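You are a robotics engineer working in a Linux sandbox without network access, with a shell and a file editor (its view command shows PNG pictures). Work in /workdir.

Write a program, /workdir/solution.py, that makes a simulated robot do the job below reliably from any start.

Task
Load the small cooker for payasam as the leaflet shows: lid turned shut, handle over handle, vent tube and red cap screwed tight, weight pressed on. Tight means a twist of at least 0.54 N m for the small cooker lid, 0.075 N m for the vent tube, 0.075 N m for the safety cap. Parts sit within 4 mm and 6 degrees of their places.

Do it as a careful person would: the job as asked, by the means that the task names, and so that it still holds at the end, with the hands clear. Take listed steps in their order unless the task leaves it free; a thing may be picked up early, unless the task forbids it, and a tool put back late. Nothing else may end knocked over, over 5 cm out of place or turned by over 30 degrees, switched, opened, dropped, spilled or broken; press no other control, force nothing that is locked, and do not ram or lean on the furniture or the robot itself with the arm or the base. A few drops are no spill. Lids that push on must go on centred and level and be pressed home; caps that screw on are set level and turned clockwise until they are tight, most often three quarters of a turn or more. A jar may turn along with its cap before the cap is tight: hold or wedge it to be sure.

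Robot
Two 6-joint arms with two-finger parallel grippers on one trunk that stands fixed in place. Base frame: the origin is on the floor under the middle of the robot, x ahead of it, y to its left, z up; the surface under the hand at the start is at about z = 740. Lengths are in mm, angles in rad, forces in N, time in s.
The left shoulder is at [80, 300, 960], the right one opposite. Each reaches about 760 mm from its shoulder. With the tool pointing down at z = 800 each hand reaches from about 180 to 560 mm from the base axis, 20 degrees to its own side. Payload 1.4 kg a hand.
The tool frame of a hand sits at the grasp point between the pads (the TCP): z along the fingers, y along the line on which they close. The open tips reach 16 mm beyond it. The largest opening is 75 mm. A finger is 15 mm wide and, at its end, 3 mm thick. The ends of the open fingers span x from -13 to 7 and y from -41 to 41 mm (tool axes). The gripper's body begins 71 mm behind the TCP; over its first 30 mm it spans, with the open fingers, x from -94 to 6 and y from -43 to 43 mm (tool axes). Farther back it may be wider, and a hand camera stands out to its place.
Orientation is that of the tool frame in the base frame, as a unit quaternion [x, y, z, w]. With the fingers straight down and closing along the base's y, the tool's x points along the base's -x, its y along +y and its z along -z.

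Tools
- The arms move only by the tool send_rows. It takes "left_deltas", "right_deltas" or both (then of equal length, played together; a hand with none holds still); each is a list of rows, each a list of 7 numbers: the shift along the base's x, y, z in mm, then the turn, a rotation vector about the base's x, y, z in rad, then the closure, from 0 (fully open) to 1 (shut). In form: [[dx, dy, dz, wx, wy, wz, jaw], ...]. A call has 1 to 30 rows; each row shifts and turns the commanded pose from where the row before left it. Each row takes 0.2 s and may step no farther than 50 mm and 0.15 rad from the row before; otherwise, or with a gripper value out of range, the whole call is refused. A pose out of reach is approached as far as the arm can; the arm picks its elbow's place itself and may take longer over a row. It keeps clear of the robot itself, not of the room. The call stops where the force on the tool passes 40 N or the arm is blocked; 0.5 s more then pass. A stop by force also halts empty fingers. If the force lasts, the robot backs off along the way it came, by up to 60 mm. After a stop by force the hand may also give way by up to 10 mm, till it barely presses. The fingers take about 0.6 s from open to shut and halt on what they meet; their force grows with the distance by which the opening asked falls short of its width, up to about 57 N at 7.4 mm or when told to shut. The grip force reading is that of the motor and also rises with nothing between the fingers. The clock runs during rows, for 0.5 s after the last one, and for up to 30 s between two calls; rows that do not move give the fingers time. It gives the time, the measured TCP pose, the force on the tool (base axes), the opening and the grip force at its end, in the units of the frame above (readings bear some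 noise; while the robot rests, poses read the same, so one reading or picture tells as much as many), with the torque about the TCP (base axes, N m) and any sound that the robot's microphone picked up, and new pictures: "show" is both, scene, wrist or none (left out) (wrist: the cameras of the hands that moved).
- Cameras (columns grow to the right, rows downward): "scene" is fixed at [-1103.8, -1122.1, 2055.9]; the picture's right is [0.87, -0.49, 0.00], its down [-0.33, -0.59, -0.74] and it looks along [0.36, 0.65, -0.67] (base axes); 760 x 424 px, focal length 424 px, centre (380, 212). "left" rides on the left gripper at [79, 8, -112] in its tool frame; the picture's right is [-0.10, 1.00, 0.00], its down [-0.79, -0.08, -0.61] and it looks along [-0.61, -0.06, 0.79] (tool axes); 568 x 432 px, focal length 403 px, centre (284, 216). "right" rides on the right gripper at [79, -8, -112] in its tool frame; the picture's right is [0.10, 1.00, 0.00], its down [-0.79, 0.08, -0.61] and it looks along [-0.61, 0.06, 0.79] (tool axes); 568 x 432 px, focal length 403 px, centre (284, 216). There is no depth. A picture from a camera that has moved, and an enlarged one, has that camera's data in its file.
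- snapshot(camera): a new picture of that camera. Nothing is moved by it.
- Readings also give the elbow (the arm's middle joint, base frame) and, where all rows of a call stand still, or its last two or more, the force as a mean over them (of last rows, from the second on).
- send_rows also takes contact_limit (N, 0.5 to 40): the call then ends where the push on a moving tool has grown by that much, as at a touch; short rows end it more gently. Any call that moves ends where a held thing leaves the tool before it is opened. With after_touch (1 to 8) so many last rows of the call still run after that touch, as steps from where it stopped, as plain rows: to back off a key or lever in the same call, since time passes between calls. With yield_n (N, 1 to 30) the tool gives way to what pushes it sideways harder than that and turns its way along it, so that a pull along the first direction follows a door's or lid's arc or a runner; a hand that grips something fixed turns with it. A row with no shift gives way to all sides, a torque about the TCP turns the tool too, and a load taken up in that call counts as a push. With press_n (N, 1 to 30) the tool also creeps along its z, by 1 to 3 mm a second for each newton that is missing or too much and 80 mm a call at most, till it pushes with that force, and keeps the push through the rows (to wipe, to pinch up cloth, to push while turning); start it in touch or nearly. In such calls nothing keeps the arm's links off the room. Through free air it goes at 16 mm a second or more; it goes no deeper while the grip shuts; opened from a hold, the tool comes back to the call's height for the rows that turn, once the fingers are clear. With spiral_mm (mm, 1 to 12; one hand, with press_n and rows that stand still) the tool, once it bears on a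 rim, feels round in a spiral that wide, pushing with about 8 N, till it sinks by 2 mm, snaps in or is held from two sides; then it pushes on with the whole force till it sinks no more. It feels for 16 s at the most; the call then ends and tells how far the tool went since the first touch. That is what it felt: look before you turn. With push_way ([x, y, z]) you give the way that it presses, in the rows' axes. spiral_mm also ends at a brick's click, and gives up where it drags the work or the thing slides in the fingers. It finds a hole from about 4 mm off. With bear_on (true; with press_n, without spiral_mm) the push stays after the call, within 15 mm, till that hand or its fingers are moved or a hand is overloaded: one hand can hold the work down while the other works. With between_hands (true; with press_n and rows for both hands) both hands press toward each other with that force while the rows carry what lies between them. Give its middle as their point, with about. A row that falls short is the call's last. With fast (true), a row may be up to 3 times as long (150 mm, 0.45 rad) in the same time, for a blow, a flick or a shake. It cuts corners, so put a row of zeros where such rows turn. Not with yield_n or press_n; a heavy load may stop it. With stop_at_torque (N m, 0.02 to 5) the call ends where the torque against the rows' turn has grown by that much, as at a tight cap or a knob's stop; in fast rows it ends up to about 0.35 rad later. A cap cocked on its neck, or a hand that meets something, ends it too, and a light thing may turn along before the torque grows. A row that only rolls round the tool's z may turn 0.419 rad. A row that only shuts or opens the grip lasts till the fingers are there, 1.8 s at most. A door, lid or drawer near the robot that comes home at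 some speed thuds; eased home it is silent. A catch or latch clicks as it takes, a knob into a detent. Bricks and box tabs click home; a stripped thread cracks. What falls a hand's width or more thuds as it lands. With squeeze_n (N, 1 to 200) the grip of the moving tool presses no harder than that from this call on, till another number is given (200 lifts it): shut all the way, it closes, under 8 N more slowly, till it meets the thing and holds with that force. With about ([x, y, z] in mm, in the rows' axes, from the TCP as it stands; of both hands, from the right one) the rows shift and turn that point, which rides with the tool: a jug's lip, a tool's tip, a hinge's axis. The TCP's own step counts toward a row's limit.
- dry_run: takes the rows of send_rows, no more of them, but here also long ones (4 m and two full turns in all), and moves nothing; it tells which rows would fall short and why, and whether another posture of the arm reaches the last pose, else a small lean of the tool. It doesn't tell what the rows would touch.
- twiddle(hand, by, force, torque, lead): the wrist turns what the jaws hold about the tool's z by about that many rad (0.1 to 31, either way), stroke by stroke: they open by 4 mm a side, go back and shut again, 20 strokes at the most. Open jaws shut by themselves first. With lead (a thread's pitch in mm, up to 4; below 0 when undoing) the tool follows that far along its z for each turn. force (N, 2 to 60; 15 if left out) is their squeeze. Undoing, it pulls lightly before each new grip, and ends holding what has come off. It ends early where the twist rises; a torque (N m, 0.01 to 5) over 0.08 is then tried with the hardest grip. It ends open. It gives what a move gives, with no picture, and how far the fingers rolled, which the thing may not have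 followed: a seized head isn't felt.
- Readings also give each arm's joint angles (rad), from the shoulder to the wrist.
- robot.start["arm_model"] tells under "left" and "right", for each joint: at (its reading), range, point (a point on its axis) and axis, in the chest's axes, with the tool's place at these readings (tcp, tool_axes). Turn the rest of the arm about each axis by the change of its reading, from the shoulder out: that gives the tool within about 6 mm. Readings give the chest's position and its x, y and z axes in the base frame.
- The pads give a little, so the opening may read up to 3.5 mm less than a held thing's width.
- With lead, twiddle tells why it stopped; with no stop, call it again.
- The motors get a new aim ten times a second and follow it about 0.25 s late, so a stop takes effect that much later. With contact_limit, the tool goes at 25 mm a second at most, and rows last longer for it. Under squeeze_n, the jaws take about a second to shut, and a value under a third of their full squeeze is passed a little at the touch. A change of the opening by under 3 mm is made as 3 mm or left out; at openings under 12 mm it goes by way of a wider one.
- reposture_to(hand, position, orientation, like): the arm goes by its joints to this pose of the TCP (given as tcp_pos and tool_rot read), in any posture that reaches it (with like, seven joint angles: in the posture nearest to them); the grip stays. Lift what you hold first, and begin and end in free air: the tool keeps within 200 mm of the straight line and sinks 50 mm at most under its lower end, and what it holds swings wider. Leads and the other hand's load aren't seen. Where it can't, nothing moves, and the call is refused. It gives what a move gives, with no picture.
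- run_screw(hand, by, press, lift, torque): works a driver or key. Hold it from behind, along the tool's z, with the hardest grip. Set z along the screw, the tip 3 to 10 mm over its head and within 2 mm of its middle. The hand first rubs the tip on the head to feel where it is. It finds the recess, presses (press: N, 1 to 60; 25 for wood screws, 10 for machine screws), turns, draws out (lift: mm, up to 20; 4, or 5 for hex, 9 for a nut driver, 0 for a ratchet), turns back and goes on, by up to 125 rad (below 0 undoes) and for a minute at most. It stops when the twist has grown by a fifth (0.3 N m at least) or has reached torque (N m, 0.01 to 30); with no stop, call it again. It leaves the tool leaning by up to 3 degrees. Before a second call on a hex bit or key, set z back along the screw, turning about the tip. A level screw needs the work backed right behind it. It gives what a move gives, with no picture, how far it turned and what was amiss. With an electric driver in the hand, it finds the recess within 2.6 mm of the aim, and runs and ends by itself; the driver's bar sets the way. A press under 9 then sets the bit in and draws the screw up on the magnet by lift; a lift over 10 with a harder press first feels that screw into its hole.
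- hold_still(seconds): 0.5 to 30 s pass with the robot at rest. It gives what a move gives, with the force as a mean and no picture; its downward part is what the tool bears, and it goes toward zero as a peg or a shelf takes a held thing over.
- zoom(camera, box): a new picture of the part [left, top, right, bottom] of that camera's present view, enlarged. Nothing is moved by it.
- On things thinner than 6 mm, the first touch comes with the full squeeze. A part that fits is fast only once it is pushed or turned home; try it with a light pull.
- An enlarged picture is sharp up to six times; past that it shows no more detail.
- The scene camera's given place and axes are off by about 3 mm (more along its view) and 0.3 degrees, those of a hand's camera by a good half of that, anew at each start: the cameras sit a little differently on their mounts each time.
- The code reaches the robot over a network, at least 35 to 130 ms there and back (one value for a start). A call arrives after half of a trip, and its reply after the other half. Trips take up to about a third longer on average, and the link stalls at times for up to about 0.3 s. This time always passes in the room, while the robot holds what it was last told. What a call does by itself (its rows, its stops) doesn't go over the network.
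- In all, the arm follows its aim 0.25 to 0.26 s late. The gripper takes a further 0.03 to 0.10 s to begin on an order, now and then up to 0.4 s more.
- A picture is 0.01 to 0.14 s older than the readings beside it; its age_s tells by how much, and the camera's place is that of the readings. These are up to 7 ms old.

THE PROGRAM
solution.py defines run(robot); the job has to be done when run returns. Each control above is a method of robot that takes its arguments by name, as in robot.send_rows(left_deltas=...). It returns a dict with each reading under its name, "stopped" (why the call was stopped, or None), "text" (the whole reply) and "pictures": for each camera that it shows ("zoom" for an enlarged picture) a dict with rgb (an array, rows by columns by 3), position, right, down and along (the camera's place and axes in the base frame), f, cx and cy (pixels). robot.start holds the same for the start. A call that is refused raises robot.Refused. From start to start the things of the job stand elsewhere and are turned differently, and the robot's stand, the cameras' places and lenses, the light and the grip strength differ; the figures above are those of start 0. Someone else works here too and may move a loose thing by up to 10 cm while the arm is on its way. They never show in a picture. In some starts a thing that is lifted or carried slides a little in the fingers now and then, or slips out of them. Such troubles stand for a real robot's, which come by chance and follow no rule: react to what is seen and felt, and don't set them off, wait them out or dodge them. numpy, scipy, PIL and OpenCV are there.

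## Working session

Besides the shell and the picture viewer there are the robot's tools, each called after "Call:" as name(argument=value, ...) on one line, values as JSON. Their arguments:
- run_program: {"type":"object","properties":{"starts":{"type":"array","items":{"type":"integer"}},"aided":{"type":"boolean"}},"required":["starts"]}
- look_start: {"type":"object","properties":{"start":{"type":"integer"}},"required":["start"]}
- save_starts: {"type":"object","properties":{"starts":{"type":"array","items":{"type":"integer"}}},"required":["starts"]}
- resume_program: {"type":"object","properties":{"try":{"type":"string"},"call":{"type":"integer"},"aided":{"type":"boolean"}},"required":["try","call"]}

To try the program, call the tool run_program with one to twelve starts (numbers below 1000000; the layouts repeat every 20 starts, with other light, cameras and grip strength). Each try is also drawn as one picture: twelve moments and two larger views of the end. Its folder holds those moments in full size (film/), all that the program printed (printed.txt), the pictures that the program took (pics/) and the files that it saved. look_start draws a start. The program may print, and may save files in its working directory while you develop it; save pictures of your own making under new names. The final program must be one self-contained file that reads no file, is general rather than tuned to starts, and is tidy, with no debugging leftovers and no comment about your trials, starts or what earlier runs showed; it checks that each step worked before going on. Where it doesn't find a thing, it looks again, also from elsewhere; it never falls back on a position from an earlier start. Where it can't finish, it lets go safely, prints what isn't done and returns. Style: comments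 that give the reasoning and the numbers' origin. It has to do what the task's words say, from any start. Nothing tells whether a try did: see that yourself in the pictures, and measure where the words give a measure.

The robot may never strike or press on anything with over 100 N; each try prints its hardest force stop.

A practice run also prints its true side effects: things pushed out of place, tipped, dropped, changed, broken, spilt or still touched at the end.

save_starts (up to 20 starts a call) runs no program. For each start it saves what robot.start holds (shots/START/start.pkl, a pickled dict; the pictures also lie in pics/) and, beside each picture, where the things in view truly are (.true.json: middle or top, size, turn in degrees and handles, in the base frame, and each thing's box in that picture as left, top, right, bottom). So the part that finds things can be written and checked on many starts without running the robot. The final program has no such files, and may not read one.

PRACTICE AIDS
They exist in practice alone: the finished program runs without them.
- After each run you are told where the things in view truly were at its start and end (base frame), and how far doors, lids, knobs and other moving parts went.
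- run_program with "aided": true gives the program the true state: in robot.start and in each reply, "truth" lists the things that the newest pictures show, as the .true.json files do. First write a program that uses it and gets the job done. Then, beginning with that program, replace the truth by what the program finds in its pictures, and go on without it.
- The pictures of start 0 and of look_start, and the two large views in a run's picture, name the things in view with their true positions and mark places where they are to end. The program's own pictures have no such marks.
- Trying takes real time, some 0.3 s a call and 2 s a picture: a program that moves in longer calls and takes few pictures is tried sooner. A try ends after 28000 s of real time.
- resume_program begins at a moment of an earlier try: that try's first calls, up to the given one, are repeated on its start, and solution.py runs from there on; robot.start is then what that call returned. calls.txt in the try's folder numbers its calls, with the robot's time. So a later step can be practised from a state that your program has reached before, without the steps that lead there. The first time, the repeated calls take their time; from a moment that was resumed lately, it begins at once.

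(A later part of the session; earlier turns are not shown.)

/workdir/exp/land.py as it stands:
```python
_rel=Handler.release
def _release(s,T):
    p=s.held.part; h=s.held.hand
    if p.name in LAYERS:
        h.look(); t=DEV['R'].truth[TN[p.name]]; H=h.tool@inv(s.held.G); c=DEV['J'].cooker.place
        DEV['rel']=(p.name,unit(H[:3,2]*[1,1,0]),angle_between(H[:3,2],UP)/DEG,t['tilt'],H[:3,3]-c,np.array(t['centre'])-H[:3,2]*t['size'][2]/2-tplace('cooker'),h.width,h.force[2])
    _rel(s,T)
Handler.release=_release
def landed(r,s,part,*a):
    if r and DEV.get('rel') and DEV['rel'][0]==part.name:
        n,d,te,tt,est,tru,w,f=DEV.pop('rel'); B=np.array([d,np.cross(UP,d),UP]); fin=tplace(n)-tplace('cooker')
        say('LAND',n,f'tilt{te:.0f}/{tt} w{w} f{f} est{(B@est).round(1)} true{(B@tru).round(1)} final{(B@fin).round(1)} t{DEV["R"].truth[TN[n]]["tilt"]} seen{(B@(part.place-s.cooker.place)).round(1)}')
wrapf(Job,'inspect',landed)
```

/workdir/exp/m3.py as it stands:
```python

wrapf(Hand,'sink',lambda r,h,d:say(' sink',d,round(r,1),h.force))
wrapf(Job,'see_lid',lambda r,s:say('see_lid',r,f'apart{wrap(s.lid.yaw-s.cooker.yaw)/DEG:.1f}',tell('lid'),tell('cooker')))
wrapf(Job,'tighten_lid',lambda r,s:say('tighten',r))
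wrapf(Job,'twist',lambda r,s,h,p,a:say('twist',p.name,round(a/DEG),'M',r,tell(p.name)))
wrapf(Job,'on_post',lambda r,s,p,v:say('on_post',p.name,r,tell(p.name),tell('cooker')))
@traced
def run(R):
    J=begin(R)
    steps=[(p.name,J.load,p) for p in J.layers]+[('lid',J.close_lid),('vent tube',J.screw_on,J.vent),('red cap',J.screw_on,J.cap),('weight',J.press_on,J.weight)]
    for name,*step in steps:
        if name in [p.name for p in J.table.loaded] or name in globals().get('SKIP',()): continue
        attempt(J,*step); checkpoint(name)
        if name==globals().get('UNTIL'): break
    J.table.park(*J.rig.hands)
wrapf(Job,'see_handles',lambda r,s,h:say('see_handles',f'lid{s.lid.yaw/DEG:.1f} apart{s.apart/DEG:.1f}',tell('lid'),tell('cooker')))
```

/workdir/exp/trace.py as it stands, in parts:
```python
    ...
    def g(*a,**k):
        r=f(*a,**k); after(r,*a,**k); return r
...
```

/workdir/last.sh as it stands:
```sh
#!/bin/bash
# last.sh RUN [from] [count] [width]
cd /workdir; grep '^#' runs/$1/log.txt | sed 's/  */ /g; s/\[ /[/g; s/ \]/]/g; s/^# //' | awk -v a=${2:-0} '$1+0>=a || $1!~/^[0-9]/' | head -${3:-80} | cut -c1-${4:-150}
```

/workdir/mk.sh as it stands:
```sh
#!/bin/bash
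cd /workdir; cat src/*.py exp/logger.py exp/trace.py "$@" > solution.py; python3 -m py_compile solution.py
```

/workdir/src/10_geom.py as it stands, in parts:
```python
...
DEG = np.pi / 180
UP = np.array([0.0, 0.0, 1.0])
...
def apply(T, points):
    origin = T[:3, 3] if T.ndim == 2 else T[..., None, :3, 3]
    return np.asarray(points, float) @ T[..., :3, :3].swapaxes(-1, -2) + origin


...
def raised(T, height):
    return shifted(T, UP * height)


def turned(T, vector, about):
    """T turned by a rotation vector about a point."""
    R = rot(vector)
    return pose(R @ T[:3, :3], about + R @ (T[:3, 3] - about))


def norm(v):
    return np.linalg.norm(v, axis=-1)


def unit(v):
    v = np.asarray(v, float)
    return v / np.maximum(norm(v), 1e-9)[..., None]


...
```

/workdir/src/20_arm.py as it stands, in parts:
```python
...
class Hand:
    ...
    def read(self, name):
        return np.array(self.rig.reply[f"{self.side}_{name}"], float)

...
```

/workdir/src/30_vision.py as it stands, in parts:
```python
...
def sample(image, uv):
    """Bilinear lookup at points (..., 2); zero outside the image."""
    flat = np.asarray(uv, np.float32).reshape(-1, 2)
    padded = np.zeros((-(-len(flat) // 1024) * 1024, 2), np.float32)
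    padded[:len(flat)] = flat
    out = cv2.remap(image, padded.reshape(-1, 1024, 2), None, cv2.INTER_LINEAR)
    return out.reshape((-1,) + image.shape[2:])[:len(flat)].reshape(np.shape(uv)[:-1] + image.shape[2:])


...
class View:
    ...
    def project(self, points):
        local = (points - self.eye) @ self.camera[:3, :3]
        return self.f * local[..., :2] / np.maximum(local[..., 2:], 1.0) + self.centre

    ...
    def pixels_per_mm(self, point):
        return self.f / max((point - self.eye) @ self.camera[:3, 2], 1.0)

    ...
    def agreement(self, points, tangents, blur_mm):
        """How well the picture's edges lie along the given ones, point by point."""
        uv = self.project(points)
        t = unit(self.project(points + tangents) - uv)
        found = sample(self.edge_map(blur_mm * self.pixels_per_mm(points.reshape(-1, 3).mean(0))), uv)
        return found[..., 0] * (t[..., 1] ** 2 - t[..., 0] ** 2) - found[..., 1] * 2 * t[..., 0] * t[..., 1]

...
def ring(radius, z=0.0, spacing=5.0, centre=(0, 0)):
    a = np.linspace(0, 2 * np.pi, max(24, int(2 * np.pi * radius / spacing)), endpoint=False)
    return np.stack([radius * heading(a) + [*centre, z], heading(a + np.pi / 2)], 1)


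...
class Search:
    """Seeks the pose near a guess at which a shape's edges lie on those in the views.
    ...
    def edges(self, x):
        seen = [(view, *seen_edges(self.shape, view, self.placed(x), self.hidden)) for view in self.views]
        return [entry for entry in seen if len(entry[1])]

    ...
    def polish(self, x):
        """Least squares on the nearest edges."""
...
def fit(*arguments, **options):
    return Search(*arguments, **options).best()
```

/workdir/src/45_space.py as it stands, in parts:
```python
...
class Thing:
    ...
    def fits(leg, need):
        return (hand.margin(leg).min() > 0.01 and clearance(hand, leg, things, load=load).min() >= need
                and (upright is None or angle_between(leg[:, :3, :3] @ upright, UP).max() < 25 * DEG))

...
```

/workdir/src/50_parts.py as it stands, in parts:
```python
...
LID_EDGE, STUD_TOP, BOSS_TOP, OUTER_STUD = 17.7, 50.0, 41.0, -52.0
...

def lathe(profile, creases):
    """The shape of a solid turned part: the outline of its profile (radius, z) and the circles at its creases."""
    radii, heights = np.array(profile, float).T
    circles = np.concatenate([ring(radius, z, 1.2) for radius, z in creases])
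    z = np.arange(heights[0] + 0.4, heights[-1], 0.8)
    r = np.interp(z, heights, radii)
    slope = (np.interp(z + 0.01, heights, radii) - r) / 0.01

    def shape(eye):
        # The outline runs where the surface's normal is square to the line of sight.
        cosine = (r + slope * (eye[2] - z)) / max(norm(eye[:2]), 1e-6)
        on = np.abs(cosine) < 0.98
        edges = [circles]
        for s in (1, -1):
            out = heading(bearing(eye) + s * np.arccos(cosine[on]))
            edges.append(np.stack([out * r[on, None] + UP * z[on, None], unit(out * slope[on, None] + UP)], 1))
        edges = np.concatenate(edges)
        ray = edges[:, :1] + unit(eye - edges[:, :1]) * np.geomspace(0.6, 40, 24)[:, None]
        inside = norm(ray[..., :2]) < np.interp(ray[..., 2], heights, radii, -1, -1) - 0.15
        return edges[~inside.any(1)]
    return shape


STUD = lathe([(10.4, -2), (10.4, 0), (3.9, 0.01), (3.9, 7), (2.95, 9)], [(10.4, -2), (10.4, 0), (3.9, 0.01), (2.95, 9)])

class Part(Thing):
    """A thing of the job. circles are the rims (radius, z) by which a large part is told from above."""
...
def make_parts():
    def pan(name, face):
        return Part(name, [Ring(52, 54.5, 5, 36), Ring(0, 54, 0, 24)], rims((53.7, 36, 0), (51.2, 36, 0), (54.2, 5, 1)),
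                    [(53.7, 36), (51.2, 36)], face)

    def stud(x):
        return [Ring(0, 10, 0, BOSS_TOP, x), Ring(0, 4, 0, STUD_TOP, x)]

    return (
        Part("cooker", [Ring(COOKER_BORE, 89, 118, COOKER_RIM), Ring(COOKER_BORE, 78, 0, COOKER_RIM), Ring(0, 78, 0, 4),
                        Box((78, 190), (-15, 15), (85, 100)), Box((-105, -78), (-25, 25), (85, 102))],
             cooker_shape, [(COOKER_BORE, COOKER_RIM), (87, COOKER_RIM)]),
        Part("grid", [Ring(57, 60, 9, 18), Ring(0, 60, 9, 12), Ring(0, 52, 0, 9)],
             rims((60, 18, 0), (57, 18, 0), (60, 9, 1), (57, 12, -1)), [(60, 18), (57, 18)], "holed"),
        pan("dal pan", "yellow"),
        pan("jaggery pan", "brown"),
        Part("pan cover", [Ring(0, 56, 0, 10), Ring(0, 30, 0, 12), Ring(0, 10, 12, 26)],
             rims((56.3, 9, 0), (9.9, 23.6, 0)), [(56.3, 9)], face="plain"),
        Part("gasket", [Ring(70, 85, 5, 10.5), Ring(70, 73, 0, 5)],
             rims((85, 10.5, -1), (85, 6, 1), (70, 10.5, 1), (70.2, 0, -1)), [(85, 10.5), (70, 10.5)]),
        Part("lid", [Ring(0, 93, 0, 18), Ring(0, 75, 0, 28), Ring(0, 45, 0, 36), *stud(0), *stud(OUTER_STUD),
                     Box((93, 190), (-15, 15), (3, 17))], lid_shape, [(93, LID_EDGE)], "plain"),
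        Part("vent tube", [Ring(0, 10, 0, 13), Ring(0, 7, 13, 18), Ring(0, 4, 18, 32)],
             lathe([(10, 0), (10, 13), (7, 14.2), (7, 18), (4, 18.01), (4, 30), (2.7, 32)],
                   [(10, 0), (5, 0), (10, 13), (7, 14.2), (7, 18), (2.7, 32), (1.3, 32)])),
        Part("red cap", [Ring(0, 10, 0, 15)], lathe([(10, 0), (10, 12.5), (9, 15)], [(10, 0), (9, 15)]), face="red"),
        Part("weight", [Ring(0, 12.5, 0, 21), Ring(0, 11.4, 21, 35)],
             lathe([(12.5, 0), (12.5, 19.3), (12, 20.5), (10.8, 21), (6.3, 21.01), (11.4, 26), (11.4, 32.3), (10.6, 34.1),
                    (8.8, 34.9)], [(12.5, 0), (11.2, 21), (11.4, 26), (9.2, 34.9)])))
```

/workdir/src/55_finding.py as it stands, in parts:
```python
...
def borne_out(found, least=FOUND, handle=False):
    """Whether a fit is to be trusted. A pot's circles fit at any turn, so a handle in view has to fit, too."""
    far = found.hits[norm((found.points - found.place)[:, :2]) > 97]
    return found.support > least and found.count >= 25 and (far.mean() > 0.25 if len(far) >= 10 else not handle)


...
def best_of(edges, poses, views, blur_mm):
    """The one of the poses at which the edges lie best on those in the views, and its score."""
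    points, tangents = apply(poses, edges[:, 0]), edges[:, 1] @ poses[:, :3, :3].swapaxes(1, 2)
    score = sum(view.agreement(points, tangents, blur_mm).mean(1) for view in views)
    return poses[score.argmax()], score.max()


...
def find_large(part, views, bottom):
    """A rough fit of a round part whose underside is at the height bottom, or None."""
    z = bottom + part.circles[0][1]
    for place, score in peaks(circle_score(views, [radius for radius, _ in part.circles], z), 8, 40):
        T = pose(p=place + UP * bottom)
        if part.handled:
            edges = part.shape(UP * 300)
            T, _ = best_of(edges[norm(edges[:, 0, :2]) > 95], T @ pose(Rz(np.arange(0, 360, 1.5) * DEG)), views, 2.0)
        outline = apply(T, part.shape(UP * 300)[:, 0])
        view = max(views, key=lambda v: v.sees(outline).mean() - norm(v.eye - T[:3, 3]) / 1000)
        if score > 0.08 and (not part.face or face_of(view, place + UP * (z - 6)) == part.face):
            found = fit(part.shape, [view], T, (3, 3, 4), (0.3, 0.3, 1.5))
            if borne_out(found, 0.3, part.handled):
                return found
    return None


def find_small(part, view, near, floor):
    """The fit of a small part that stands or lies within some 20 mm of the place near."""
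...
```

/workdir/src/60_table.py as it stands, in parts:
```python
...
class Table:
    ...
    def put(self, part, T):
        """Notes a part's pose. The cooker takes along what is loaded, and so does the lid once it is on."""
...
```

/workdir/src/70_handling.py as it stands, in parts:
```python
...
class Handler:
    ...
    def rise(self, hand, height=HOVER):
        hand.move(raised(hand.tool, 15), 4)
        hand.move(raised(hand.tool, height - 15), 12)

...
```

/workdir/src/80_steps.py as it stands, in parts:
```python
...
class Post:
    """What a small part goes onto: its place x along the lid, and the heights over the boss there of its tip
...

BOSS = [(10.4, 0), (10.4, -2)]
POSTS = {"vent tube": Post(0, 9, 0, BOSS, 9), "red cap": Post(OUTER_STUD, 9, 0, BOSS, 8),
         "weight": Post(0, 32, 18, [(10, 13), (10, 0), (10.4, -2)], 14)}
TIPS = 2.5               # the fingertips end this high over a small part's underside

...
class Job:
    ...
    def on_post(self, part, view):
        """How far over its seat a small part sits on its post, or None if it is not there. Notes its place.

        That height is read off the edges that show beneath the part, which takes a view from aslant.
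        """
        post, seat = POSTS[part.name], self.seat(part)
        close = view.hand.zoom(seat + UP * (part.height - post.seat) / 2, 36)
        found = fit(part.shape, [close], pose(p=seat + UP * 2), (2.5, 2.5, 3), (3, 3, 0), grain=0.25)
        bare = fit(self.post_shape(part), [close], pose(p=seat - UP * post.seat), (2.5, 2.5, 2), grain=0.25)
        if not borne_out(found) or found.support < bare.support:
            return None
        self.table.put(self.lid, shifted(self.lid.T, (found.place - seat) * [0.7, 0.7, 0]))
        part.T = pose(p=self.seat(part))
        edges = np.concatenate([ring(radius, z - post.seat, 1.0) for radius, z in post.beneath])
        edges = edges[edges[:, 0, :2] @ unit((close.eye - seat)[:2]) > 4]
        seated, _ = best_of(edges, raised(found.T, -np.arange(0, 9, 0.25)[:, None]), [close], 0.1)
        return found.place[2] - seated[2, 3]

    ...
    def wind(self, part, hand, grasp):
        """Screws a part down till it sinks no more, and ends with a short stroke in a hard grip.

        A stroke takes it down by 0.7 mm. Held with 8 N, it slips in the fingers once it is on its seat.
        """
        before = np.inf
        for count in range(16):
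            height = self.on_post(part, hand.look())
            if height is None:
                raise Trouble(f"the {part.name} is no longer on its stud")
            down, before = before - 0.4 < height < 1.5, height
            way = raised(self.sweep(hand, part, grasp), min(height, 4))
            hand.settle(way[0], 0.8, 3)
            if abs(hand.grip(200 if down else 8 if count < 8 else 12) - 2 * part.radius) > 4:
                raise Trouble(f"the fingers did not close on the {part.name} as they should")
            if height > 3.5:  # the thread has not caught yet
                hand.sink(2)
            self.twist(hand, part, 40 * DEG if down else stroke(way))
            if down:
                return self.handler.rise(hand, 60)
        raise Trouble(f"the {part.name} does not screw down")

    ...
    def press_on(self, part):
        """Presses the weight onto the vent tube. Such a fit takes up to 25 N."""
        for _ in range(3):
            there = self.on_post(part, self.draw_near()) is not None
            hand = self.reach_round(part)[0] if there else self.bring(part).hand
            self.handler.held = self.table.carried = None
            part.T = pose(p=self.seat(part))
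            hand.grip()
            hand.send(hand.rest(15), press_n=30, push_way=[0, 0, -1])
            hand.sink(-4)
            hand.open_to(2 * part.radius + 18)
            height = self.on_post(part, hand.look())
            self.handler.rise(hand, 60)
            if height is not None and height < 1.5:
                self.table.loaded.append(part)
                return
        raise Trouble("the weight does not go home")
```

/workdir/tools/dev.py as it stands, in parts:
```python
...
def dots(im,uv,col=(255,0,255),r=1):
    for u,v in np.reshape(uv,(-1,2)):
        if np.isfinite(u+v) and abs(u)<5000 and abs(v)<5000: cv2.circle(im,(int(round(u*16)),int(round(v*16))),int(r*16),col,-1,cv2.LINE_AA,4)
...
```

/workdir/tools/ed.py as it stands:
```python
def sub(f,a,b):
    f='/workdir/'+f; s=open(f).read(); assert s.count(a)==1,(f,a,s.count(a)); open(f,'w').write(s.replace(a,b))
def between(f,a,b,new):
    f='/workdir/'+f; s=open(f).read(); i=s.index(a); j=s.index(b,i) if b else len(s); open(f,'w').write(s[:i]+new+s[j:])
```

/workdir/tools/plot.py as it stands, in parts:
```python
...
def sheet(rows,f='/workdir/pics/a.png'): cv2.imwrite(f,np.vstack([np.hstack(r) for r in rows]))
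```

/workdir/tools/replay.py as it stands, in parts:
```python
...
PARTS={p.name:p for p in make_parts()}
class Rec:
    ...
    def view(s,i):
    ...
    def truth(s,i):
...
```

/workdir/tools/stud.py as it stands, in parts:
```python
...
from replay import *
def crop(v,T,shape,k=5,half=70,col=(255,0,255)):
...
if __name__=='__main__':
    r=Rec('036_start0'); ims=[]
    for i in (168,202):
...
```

```bash
cd /workdir && ./last.sh 038_start0 0 400 140 | grep -vE "^[0-9]+ fit (on_post|measure|fit_level)| grip 1[89]" | sed 's/TRUE\[3.*//' | head -90; grep -iE "click|crack|thud" runs/038_start0/log.txt | cut -c1-60,130-230 | head
```

```text
7 on_post vent tube None TRUE[218.35 -194.71 10.] y65 t90 
12 small vent tube s0.77 n147 tilt90 err [3. -1.36 -1.5]
12 plan vent tube right 0.57 pick[563. -339. 760.] z[-0.1 -0.6 -0.8] place[295. -588. 765.] z[-0.58 -0.21 -0.78] w20
31 lower 6.7 [0.7 1.7 12.5]
31 TROUBLE the fingers met something beside the vent tube
36 on_post vent tube None TRUE[218.35 -194.71 10.] y65 t90 
41 small vent tube s0.80 n161 tilt90 err [2.89 -1.75 -0.2]
41 plan vent tube right 0.25 pick[561. -341. 764.] z[-0.01 -0.41 -0.91] place[282. -590. 766.] z[0.74 0. -0.68] w20
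51 lower 17.9 [-5.4 0.3 5.2]
51 TROUBLE the fingers met something beside the vent tube
57 on_post vent tube None TRUE[218.35 -194.71 10.] y65 t90 
62 small vent tube s0.79 n157 tilt89 err [3.01 -1.5 -0.47]
62 plan vent tube right 0.07 pick[563. -339. 760.] z[-0.1 -0.59 -0.8] place[295. -588. 765.] z[-0.58 -0.21 -0.78] w20
81 lower 7.2 [2.6 3.5 10.9]
81 TROUBLE the fingers met something beside the vent tube
86 on_post vent tube None TRUE[218.35 -194.71 10.] y65 t90 
91 small vent tube s0.78 n151 tilt90 err [2.94 -1.95 0.01]
91 plan vent tube right -0.25 pick[561. -342. 764.] z[-0.01 -0.41 -0.91] place[282. -590. 766.] z[0.74 0. -0.68] w20
100 lower 3.2 [1.2 0. 1.5]
108 lower 0.2 [0.6 0.2 0.3]
115 small vent tube s0.83 n201 tilt1 err [2.04 -2.79 2.86]
115 plan vent tube right 2.37 pick[290. -589. 763.] z[0. 0. -1.] place[343. -146. 912.] z[0. 0. -1.] w20
126 lower 1.2 [-1.4 1.7 0.8]
134 fit regard vent tube r s0.54 n88 d[0.12 0.13 1.8] tilt0.3 err[2.23 -2.94 1.59]
134 fit regard vent tube r s0.47 n77 d[0.01 -0.06 1.77] tilt0.7 err[2.17 -3.01 1.56]
134 fit slip_on shape r s0.48 n72 d[-0.27 -0.11 0.24] tilt0.0 
137 lower 1.4 [-0.1 -0.1 0.8]
141 sink 7 6.2 [0.6 -0.1 0.6]
142 sink 2 0.3 [-0.1 2.1 6.2]
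145 twist vent tube 200 M 0.04 TRUE[-0.65 -0.71 172.] y117 t0
146 sink -2 -1.6 [-0.5 -0.7 -1.2]
148 on_post vent tube 3.25 TRUE[-0.65 -0.71 172.] y117 t0 
155 twist vent tube 200 M 0.02 TRUE[0.35 -0.71 171.] y-80 t0
157 on_post vent tube 2.5 TRUE[0.35 -0.71 171.] y-80 t0 
164 twist vent tube 200 M 0.05 TRUE[0.35 -0.71 171.] y81 t0
166 on_post vent tube 1.75 TRUE[0.35 -0.71 171.] y81 t0 
172 twist vent tube 200 M 0.03 TRUE[0.35 -0.71 170.] y-117 t0
174 on_post vent tube 1.0 TRUE[0.35 -0.71 170.] y-117 t0 
179 twist vent tube 200 M -0.01 TRUE[0.35 0.29 169.] y47 t0
181 on_post vent tube 0.5 TRUE[0.35 0.29 169.] y47 t0 
187 twist vent tube 200 M 0.06 TRUE[0.35 0.29 169.] y-32 t0
189 on_post vent tube 0.25 TRUE[0.35 0.29 169.] y-32 t0 
194 twist vent tube 40 M 0.19 TRUE[0.51 -1.02 169.] y-61 t0
201 on_post vent tube 0.5 TRUE[0.51 -1.02 169.] y-61 t0 
201 CHECKPOINT vent tube
205 on_post red cap None TRUE[74.51 -312.02 11.] y-110 t0 
209 small red cap s0.85 n82 tilt0 err [2.25 -0.16 2.31]
209 plan red cap right 2.37 pick[420. -455. 763.] z[0. 0. -1.] place[372. -189. 912.] z[0. 0. -1.] w20
221 lower 0.8 [-0.1 -0.1 -0.5]
228 fit regard red cap r s0.94 n46 d[0.02 0.45 -0.75] tilt0.7 err[1.39 -1.56 -0.07]
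228 fit slip_on shape r s0.51 n73 d[-0.52 0.13 0.16] tilt0.0 
231 lower 0.7 [0.5 -0.3 0.4]
235 sink 7 6.1 [0.8 0.6 0.2]
236 sink 2 1.7 [-1. -1. 1.2]
239 twist red cap 200 M 0.0 TRUE[28.51 -44.02 164.] y179 t0
240 sink -2 -0.7 [0.7 0.2 0.7]
242 on_post red cap 1.25 TRUE[28.51 -44.02 164.] y179 t0 
248 twist red cap 200 M 0.02 TRUE[29.51 -44.02 163.] y-19 t0
250 on_post red cap 0.5 TRUE[29.51 -44.02 163.] y-19 t0 
257 twist red cap 200 M 0.01 TRUE[29.51 -43.02 162.] y142 t0
259 on_post red cap 0.0 TRUE[29.51 -43.02 162.] y142 t0 
264 twist red cap 200 M 0.01 TRUE[29.51 -43.02 162.] y-52 t0
266 on_post red cap 1.0 TRUE[29.51 -43.02 162.] y-52 t0 
273 twist red cap 40 M 0.02 TRUE[28.9 -43.45 161.] y-92 t0
280 on_post red cap 1.25 TRUE[28.9 -43.45 161.] y-92 t0 
284 on_post red cap 1.25 TRUE[28.9 -43.45 161.] y-92 t0 
292 lower 0.9 [-0.6 0. 0.3]
294 on_post red cap 8.75 TRUE[28.9 -43.45 161.] y-92 t0 
299 sink 2 0.4 [0.2 0.2 3.2]
302 twist red cap 200 M 0.01 TRUE[28.9 -43.45 161.] y70 t0
304 on_post red cap 0.5 TRUE[28.9 -43.45 161.] y70 t0 
311 twist red cap 200 M 0.03 TRUE[28.9 -43.45 161.] y32 t0
313 on_post red cap 0.25 TRUE[28.9 -43.45 161.] y32 t0 
320 twist red cap 40 M 0.13 TRUE[10.12 -51.23 161.] y-6 t0
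326 large lid None
365 large lid s0.58 err[-0.6 -2.1 -2.57]
370 on_post red cap 5.5 TRUE[10.12 -51.23 161.] y-6 t0 
370 CHECKPOINT red cap
374 on_post weight None TRUE[-141.88 -328.23 12.] y89 t90 
378 small weight s0.58 n127 tilt90 err [1.8 -3.24 2.48]
378 plan weight right 1.91 pick[224. -459. 761.] z[-0.01 -0.7 -0.71] place[345. -537. 769.] z[-0.53 -0.31 -0.79] w25.0
388 lower 0.4 [-1. -0.3 3.5]
389 grip 27.3 [0.5 -0.8 0.2]
396 lower 2.9 [0.6 1.3 3.3]
403 small weight s0.13 n9 tilt1 err [3.98 -0.65 1.13]
410 small weight s0.55 n88 tilt1 err [2.82 -1.58 0.4]
410 plan weight right 2.66 pick[334. -543. 763.] z[0. 0. -1.] place[365. -133. 930.] z[0. 0. -1.] w25.0
421 lower 0.8 [-0.8 0.5 0.5]
422 grip 24.4 [0.4 0.6 -0.1]
427 fit regard weight r s0.51 n40 d[-0.15 -0.7 0.41] tilt1.5 err[1.02 -0.31 0.94]
```

```bash
cd /workdir && ./last.sh 038_start0 427 400 140 | sed 's/TRUE\[3.*//' | head -12; cat > /tmp/t8.py <<'EOF'
import sys; sys.path.insert(0,'/workdir/tools')
from stud import *
r=Rec('038_start0'); ims=[]
last=max(f[0] for f in r.extra['fits'] if f[1]=='weight')
for i,n in ((228,'shape'),(242,'red cap'),(259,'red cap'),(294,'red cap'),(313,'red cap'),(last,'weight')):
    v=r.view(i); f=[f for f in r.fits(i) if f[1]==n][0]; k=v.pixels_per_mm(f[2][:3,3]); sh=STUD if n=='shape' else PARTS[n].shape
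    ims.append(cv2.resize(crop(v,f[2],lambda e:sh(e)[::2],2,int((28 if n=='weight' else 17)*k)),(380,380)))
sheet(ims,3,'a',1,flip=False)
EOF
python3 /tmp/t8.py
```

```text
427 fit regard weight r s0.51 n40 d[-0.15 -0.7 0.41] tilt1.5 err[1.02 -0.31 0.94]
427 fit regard weight r s0.44 n35 d[-0.11 -0.85 0.2] tilt1.0 err[1. -0.33 0.74]
427 fit slip_on vent tube r s0.42 n100 d[0. 0.62 0.07] tilt0.0 err[0.46 -0.56 0.07]
431 lower 2.3 [0.4 0.2 0.2]
435 sink 7 5.4 [-0.7 -0.2 1.2]
436 grip 23.9 [-0.3 -1.1 0.]
438 sink -4 -2.1 [0. -3.9 25.3]
441 fit on_post weight r s0.59 n126 d[0.47 1.6 -0.44] tilt0.6 err[1.01 -0.74 1.06]
441 fit on_post vent tube r s0.16 n40 d[-2.26 0.25 -3.31] tilt0.0 err[-1.81 -1.92 -3.31]
441 on_post weight 0.0 TRUE[1.12 -0.23 189.] y-27 t0 
443 CHECKPOINT weight
```

View /workdir/pics/a.png

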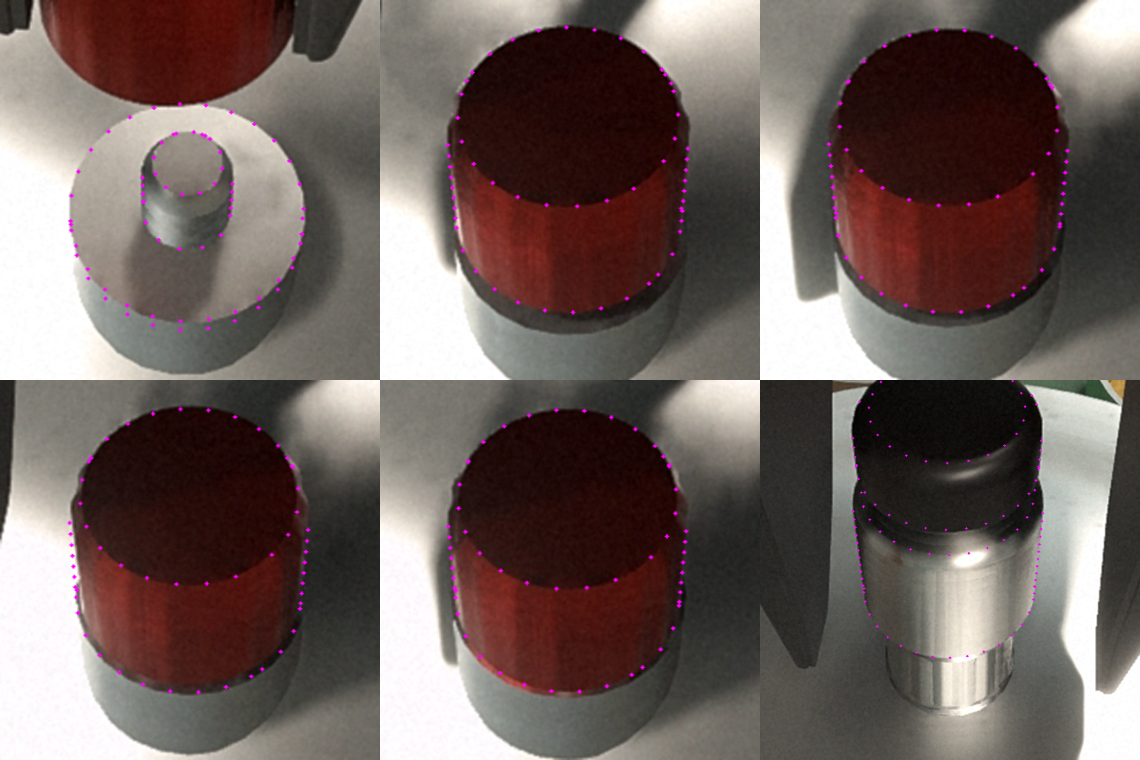

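```bash
cd /workdir && cat > /tmp/t10.py <<'EOF'
import sys; sys.path.insert(0,'/workdir/tools')
from stud import *
def frames(name,runs,least):
    out=[]
    for run in runs:
        r=Rec(run); seen=set()
        for f in r.extra['fits']:
            if f[1]==name and f[5]>least and f[0] not in seen and r.log[f[0]-1][0]=='zoom':
                seen.add(f[0]); out.append((r.view(f[0]),f[2]))
    return out
def opt(mk,p,steps,V):
    def score(p):
        sh=mk(*p); return np.array([Search(sh,[v],T,(.5,.5,1),(1,1,1),apply(T,UP*10),grain=.25).polish(np.zeros(6)).support for v,T in V])
    best=score(p).mean(); print('start',round(best,3),len(V))
    for it in range(3):
        for k,st in enumerate(steps):
            for s in (1,-1):
                while 1:
                    q=list(p); q[k]+=s*st/(it+1); sc=score(q).mean()
                    if sc>best+.002: p,best=q,sc
                    else: break
    print(np.round(p,2).tolist(),round(best,3),score(p).round(2))
V=frames('vent tube',['038_start0','036_start0'],.41)[::2]
opt(lambda r0,h0,r1,h1,h2,r2,h3,h4,r3,h5,r4:lathe([(r0,0),(r0,h0),(r1,h1),(r1,h2),(r2,h3),(r2,h4),(r3,h5)],[(r0,0),(5,0),(r0,h0),(r1,h1),(r1,h2),(r3,h5),(r4,h5)]),
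    [10,13,7,14.2,18,4,18.9,30,2.7,32,1.3],[.1,.4,.2,.5,.4,.1,.5,.4,.15,.4,.1],V)
V=frames('weight',['038_start0'],.41)
opt(lambda r0,h0,r1,h1,r2,h2,h3,r3,h4,r4,h5:lathe([(r0,0),(r0,h0),(r1,h1),(6.3,h1+.01),(r2,h2),(r2,h3),(r3,h4),(r4,h5)],[(r0,0),(r1+.3,h1),(r2,h2)]),
    [12.5,19.3,11,21,11.4,26,32.3,10.6,34.1,8.8,34.9],[.1,.5,.3,.4,.1,.5,.5,.2,.3,.3,.3],V)
V=frames('shape',['038_start0','036_start0'],.2)
for cr in ([(10.4,-2),(10.4,0),(3.9,.01),(2.95,9)],[(10.4,0),(3.9,.01),(2.95,9)]):
    sh=lathe([(10.4,-2),(10.4,0),(3.9,.01),(3.9,7),(2.95,9)],cr); print([f'{F.support:.2f}' for F in (fit(sh,[v],T,(2,2,.3),grain=.25) for v,T in V)])
r=Rec('038_start0')
for f in r.extra['fits']:
    if f[1]=='red cap' and 240<f[0]<315 and f[5]>.4:
        v=r.view(f[0]); T=f[2]; e=ring(10.4,0,1.0); e=e[e[:,0,:2]@unit((v.eye-T[:3,3])[:2])>4]; g=np.arange(0,5.1,.25); P=raised(T,-g[:,None])
        s=v.agreement(apply(P,e[:,0]),e[:,1]@P[:,:3,:3].swapaxes(1,2),.1).mean(1); print(f[0],g[s.argmax()],(s[::2]*100).astype(int))
EOF
python3 /tmp/t10.py
```

```text
start 0.653 22
[9.98, 13.0, 7.0, 14.95, 18.0, 4.0, 18.9, 30.4, 2.75, 32.0, 1.3] 0.725 [0.73 0.79 0.67 0.75 0.62 0.75 0.64 0.76 0.74 0.68 0.68 0.75 0.72 0.82 0.75 0.65 0.84 0.61 0.82 0.75 0.66 0.79]
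start 0.637 6
[12.5, 19.8, 10.7, 20.8, 11.4, 26.0, 32.05, 10.8, 33.95, 8.8, 34.9] 0.691 [0.71 0.72 0.75 0.78 0.57 0.61]
['0.54', '0.59', '0.57', '0.52', '0.48', '0.23', '0.32', '0.30', '0.37', '0.33', '0.28', '0.31', '0.59', '0.56', '0.21', '0.24', '0.31', '0.23', '0.27', '0.21', '0.58', '0.70', '0.69', '0.74', '0.72', '0.70']
['0.61', '0.68', '0.67', '0.62', '0.54', '0.26', '0.35', '0.35', '0.33', '0.32', '0.29', '0.23', '0.71', '0.63', '0.21', '0.29', '0.22', '0.19', '0.25', '0.15', '0.56', '0.66', '0.66', '0.72', '0.71', '0.68']
242 3.25 [16 12 20 22 22 40 71 66 22  4  0]
250 2.5 [16 18 22 34 68 79 47 12  3  0  0]
259 1.75 [21 22 39 78 78 32  7  1  0  0  0]
266 1.0 [27 58 81 56 14  3  0  0  0  2  4]
280 1.0 [24 42 54 49 22  4  2  3  2  1  4]
284 1.0 [20 37 50 45 21  3  1  2  1  1  6]
294 0.0 [43  4  0  0  1  1  1  2  2  2  2]
304 0.5 [62 75 38  5  0  0  0  0  1  1  0]
313 0.25 [65 60 21  3  0 -1  0  0  1  1  2]
```

```bash
cd /workdir && cat > /tmp/e5.py <<'EOF'
import sys; sys.path.insert(0,'/workdir/tools')
from ed import *
sub('src/50_parts.py','[(10.4, -2), (10.4, 0), (3.9, 0.01), (2.95, 9)])','[(10.4, 0), (3.9, 0.01), (2.95, 9)])')
between('src/50_parts.py','''             lathe([(10, 0), (10, 13), (7, 14.2)''','''        Part("red cap"''','''             lathe([(10, 0), (10, 13), (7, 15), (7, 18), (4, 18.9), (4, 30.4), (2.75, 32)],
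                   [(10, 0), (5, 0), (10, 13), (7, 15), (7, 18), (2.75, 32), (1.3, 32)])),
''')
between('src/50_parts.py','''             lathe([(12.5, 0), (12.5, 19.3)''',None,'''             lathe([(12.5, 0), (12.5, 19.8), (10.7, 20.8), (6.3, 20.81), (11.4, 26), (11.4, 32), (10.8, 34), (8.8, 34.9)],
                   [(12.5, 0), (11, 20.8), (11.4, 26)])))
''')
between('src/80_steps.py','BOSS = [','TIPS = 2.5','''POSTS = {"vent tube": Post(0, 9, 0, [(10.4, 0), (10.4, -2)], 9), "red cap": Post(OUTER_STUD, 9, 0, [(10.4, 0)], 8),
         "weight": Post(0, 32, 18, [(10, 13), (10, 0), (10.4, -2)], 14)}
''')
sub('src/80_steps.py','raised(found.T, -np.arange(0, 9, 0.25)[:, None])','raised(found.T, -np.arange(0, post.tip / 2, 0.25)[:, None])')
sub('src/80_steps.py','press_n=30','press_n=28')
sub('src/80_steps.py','''            if down:
                return self.handler.rise(hand, 60)''','''            if down:
                self.table.put(self.lid, turned(self.lid.T, -UP * 18 * DEG, part.place))
                return self.handler.rise(hand, 60)''')
sub('src/55_finding.py','''            edges = part.shape(UP * 300)
            T, _ = best_of(edges[norm(edges[:, 0, :2]) > 95], T @''','''            T, _ = best_of(part.shape(UP * 300), T @''')
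sub('src/55_finding.py','if borne_out(found, 0.3, part.handled):','if borne_out(found, 0.3, part.handled and found.support < 0.55):')
EOF
python3 /tmp/e5.py; ./mk.sh exp/m3.py; cat > /tmp/t11.py <<'EOF'
import sys; sys.path.insert(0,'/workdir/tools')
from stud import *
ims=[]
for run in ('038_start0','035_start0','035_start3','034_start1','034_start5','032_start3'):
    r=Rec(run); o=[]
    L=[l.split() for l in open(f'/workdir/runs/{run}/log.txt') if ' small weight ' in l]
    for l in L:
        i=int(l[1]); v=r.view(i); t=r.truth(i)['whistle weight']; c=np.array(t['centre'],float)
        if norm(v.project(c)-[284,216])>150: continue
        F=find_small(PARTS['weight'],v,c,744); G=find_small(PARTS['vent tube'],v,c,744)
        o.append(f"{i} {l[4]}>{F.support:.2f} n{F.count} vent{G.support:.2f} e{(apply(F.T,UP*17.5)-c).round()}")
        if i in (403,410): ims.append(u8(v)[::-1,::-1].copy())
    print(run,' | '.join(o))
sheet(ims,2,'a',.7,flip=False)
EOF
python3 /tmp/t11.py
```

```text
Traceback (most recent call last):
  File "/tmp/t11.py", line 10, in <module>
    F=find_small(PARTS['weight'],v,c,744); G=find_small(PARTS['vent tube'],v,c,744)
  File "/workdir/src/55_finding.py", line 97, in find_small
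    return max((fit(part.shape, [view], T, (1.5, 1.5, 3), (3, 3, 5), apply(T, UP * part.height / 2), grain=0.25)
  File "/workdir/src/55_finding.py", line 97, in <genexpr>
    return max((fit(part.shape, [view], T, (1.5, 1.5, 3), (3, 3, 5), apply(T, UP * part.height / 2), grain=0.25)
                ~~~^^^^^^^^^^^^^^^^^^^^^^^^^^^^^^^^^^^^^^^^^^^^^^^^^^^^^^^^^^^^^^^^^^^^^^^^^^^^^^^^^^^^^^^^^^^^^
  File "/workdir/src/30_vision.py", line 229, in fit
    return Search(*arguments, **options).best()
           ~~~~~~~~~~~~~~~~~~~~~~~~~~~~~~~~~~^^
  File "/workdir/src/30_vision.py", line 219, in best
    first = self.narrow(np.zeros(6), np.diag(self.spread), 9)
  File "/workdir/src/30_vision.py", line 190, in narrow
    best, blur = self.ranked(x, scatter, 400, 0.25)
                 ~~~~~~~~~~~^^^^^^^^^^^^^^^^^^^^^^^
  File "/workdir/src/30_vision.py", line 178, in ranked
    score, blur, edges = -0.002 * ((trials / self.spread) ** 2).sum(1), self.grain, self.edges(x)
                                                                                    ~~~~~~~~~~^^^
  File "/workdir/src/30_vision.py", line 171, in edges
    seen = [(view, *seen_edges(self.shape, view, self.placed(x), self.hidden)) for view in self.views]
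                    ~~~~~~~~~~^^^^^^^^^^^^^^^^^^^^^^^^^^^^^^^^^^^^^^^^^^^^^^^
  File "/workdir/src/30_vision.py", line 139, in seen_edges
    keep = view.sees(points)
  File "/workdir/src/30_vision.py", line 75, in sees
    return sample(self.free, self.project(points)) > 0.99
           ~~~~~~^^^^^^^^^^^^^^^^^^^^^^^^^^^^^^^^^
  File "/workdir/src/30_vision.py", line 19, in sample
    out = cv2.remap(image, padded.reshape(-1, 1024, 2), None, cv2.INTER_LINEAR)
cv2.error: OpenCV(4.12.0) /io/opencv/modules/imgproc/src/imgwarp.cpp:1703: error: (-215:Assertion failed) !_map1.empty() in function 'remap'
```

View /workdir/pics/a.png

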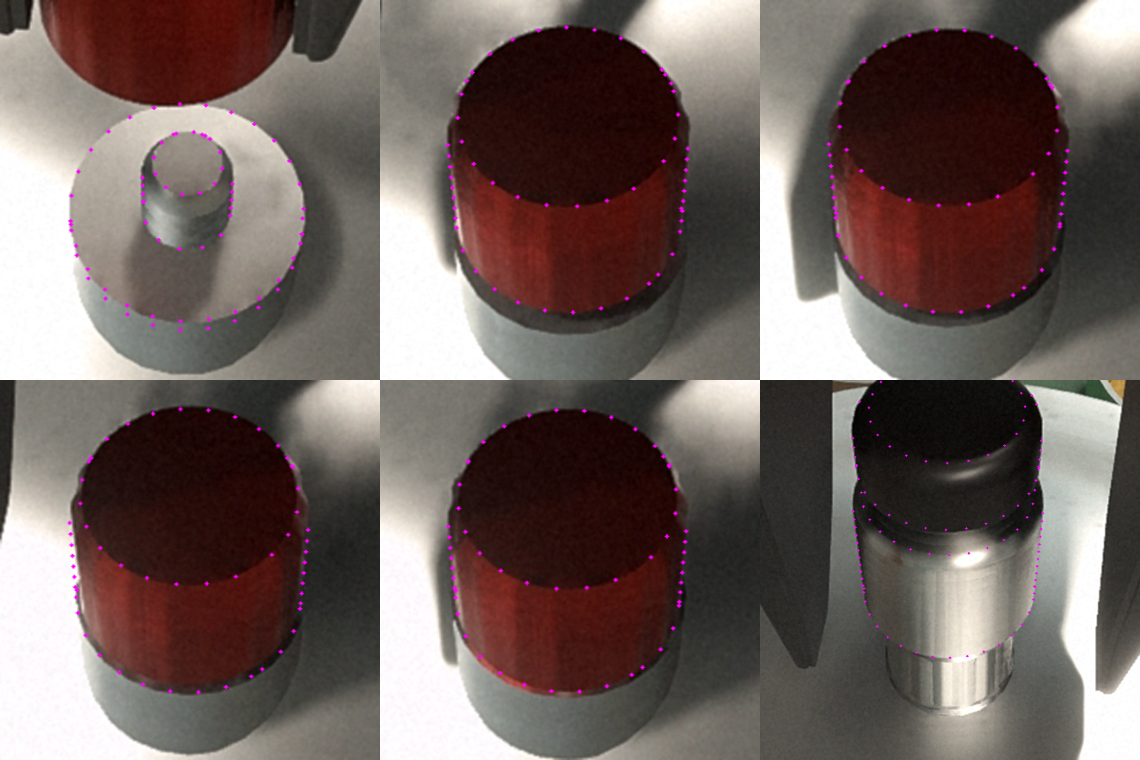

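```bash
cd /workdir && cat > /tmp/e6.py <<'EOF'
import sys; sys.path.insert(0,'/workdir/tools')
from ed import *
between('src/50_parts.py','def lathe(profile','''        # The outline runs where''','''def lathe(profile, creases):
    """The shape of a solid turned part: the outline of its profile (radius, z) and the circles at its creases."""
    radii, heights = np.array(profile, float).T
    sharp = [ring(radius, z, 1.2) for radius, z in creases]
    faces = np.diff([(0, heights[0]), *profile, (0, heights[-1])], axis=0)
    soft = [(ring(*corner, 1.2), faces[k:k + 2]) for k, corner in enumerate(profile) if corner not in creases]
    circles = np.concatenate([circle for circle, _ in soft])
    normals = np.concatenate([unit(circle[:, :1] * [1, 1, 0]) * pair[:, 1:] - UP * pair[:, :1] for circle, pair in soft])
    z = np.arange(heights[0] + 0.4, heights[-1], 0.8)
    r = np.interp(z, heights, radii)
    slope = (np.interp(z + 0.01, heights, radii) - r) / 0.01

    def shape(eye):
        # A soft corner shows only where one of its two faces is turned away.
        edges = [*sharp, circles[(normals * (eye - circles[:, :1])).sum(2).prod(1) < 0]]
''')
sub('src/50_parts.py','        edges = [circles]\n','')
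sub('src/30_vision.py','padded = np.zeros((-(-len(flat) // 1024) * 1024, 2), np.float32)','padded = np.zeros(((len(flat) // 1024 + 1) * 1024, 2), np.float32)')
EOF
python3 /tmp/e6.py; ./mk.sh exp/m3.py; python3 /tmp/t11.py; cat > /tmp/t12.py <<'EOF'
exec(open('/tmp/t10.py').read().split("V=frames('vent")[0])
for n in ('vent tube','red cap','weight'):
    print(n,np.array([Search(PARTS[n].shape,[v],T,(.5,.5,1),(1,1,1),apply(T,UP*10),grain=.25).polish(np.zeros(6)).support for v,T in frames(n,['038_start0'],.41)]).round(2))
EOF
python3 /tmp/t12.py
```

```text
038_start0 378 s0.58>0.54 n129 vent0.41 e[ 2. -3.  5.] | 403 s0.13>0.86 n166 vent0.16 e[ 2. -3.  1.] | 410 s0.55>0.83 n154 vent0.18 e[ 3. -1.  1.]
035_start0 43 s0.67>0.49 n118 vent0.44 e[ 2. -3.  3.]
035_start3 43 s0.82>0.74 n180 vent0.29 e[ 5.  0. -1.]
034_start1 43 s0.68>0.61 n145 vent0.32 e[3. 0. 2.]
034_start5 43 s0.81>0.71 n173 vent0.23 e[ 4. -2.  1.]
032_start3 43 s0.81>0.74 n180 vent0.41 e[ 5. -0.  2.]
vent tube [0.69 0.69 0.75 0.61 0.68 0.7  0.69 0.71 0.6  0.67 0.72 0.75 0.58 0.66 0.73 0.7  0.71 0.74 0.67 0.64 0.68 0.51]
red cap [0.75 0.74 0.94 0.76 0.73 0.78 0.73 0.74 0.78 0.47 0.76 0.74 0.64]
weight [0.67 0.6  0.67 0.72 0.57 0.53]
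```

```bash
cd /workdir && cat > /tmp/t13.py <<'EOF'
exec(open('/tmp/t10.py').read().split("V=frames('vent")[0])
ims=[];V=[]
for run,i in (('038_start0',378),('035_start0',43),('035_start3',43),('034_start1',43),('034_start5',43),('032_start3',43),('038_start0',403)):
    r=Rec(run); v=r.view(i); c=np.array(r.truth(i)['whistle weight']['centre'],float); F=find_small(PARTS['weight'],v,c,744); V.append((v,F.T))
    k=2; h=105; x0,y0=(v.project(apply(F.T,UP*17))-h).astype(int); im=cv2.resize(u8(v)[y0:y0+2*h,x0:x0+2*h],None,fx=k,fy=k,interpolation=cv2.INTER_CUBIC)
    uv=(v.project(F.points)-[x0,y0]+.5)*k-.5; dots(im,uv[F.hits],(0,255,0),1.2); dots(im,uv[~F.hits],(255,0,255),1.2); ims.append(im)
sheet(ims[:3],3,'a',1,flip=False)
V+=frames('weight',['038_start0'],.41)
opt(lambda r0,h0,r1,h1,rn,hn,r2,h2,h3,r3,h4,r4,h5:lathe([(r0,0),(r0,h0),(r1,h1),(rn,h1+hn),(r2,h2),(r2,h3),(r3,h4),(r4,h5)],[(r0,0),(r1,h1),(r2,h2)]),
    [12.5,19.8,10.7,20.8,6.3,.05,11.4,26,32.05,10.8,33.95,8.8,34.9],[.1,.4,.3,.3,.5,.04,.1,.4,.4,.2,.3,.3,.2],V)
EOF
python3 /tmp/t13.py
```

```text
start 0.622 13
[12.43, 19.4, 11.1, 20.95, 6.3, 0.05, 11.35, 25.87, 32.05, 10.8, 33.95, 8.8, 34.9] 0.708 [0.66 0.69 0.79 0.69 0.76 0.79 0.84 0.68 0.67 0.7  0.74 0.59 0.6 ]
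```

View /workdir/pics/a.png

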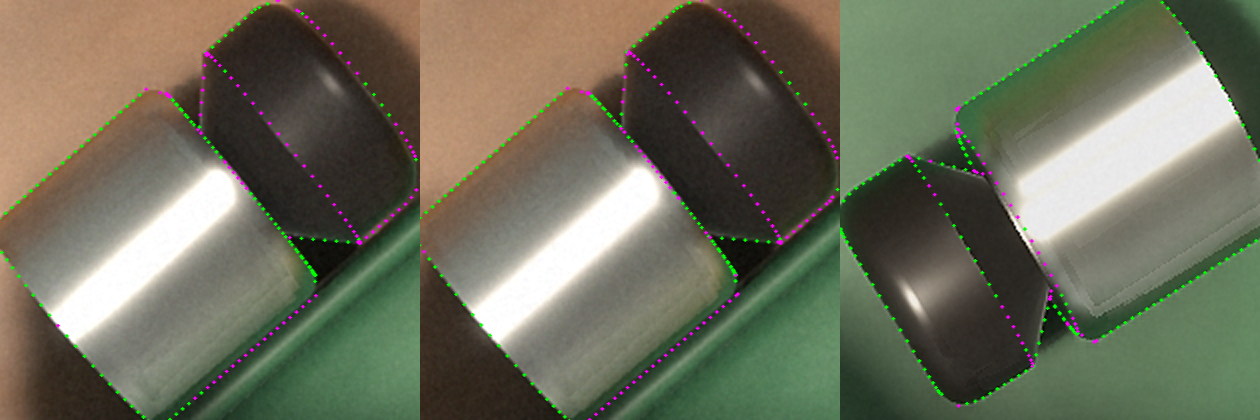

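```bash
cd /workdir && python3 - <<'EOF'
import sys; sys.path.insert(0,'/workdir/tools')
from ed import *
between('src/50_parts.py','''             lathe([(12.5, 0), (12.5, 19.8)''',None,'''             lathe([(12.45, 0), (12.45, 19.4), (11.1, 20.95), (6.3, 21), (11.35, 25.9), (11.35, 32), (10.8, 34), (8.8, 34.9)],
                   [(12.45, 0), (11.1, 20.95)])))
''')
EOF
./mk.sh exp/land.py exp/m3.py; python3 /tmp/t11.py | cut -c1-150; python3 /tmp/t12.py | tail -1
```

```text
038_start0 378 s0.58>0.67 n120 vent0.41 e[ 2. -3.  4.] | 403 s0.13>0.88 n157 vent0.16 e[ 2. -3.  1.] | 410 s0.55>0.84 n150 vent0.18 e[ 3. -1.  1.]
035_start0 43 s0.67>0.71 n127 vent0.44 e[ 2. -4.  2.]
035_start3 43 s0.82>0.84 n169 vent0.29 e[ 5.  0. -1.]
034_start1 43 s0.68>0.76 n135 vent0.32 e[3. 0. 2.]
034_start5 43 s0.81>0.82 n162 vent0.23 e[ 4. -2.  1.]
032_start3 43 s0.81>0.83 n166 vent0.41 e[5. 0. 3.]
weight [0.68 0.65 0.72 0.75 0.57 0.57]
```

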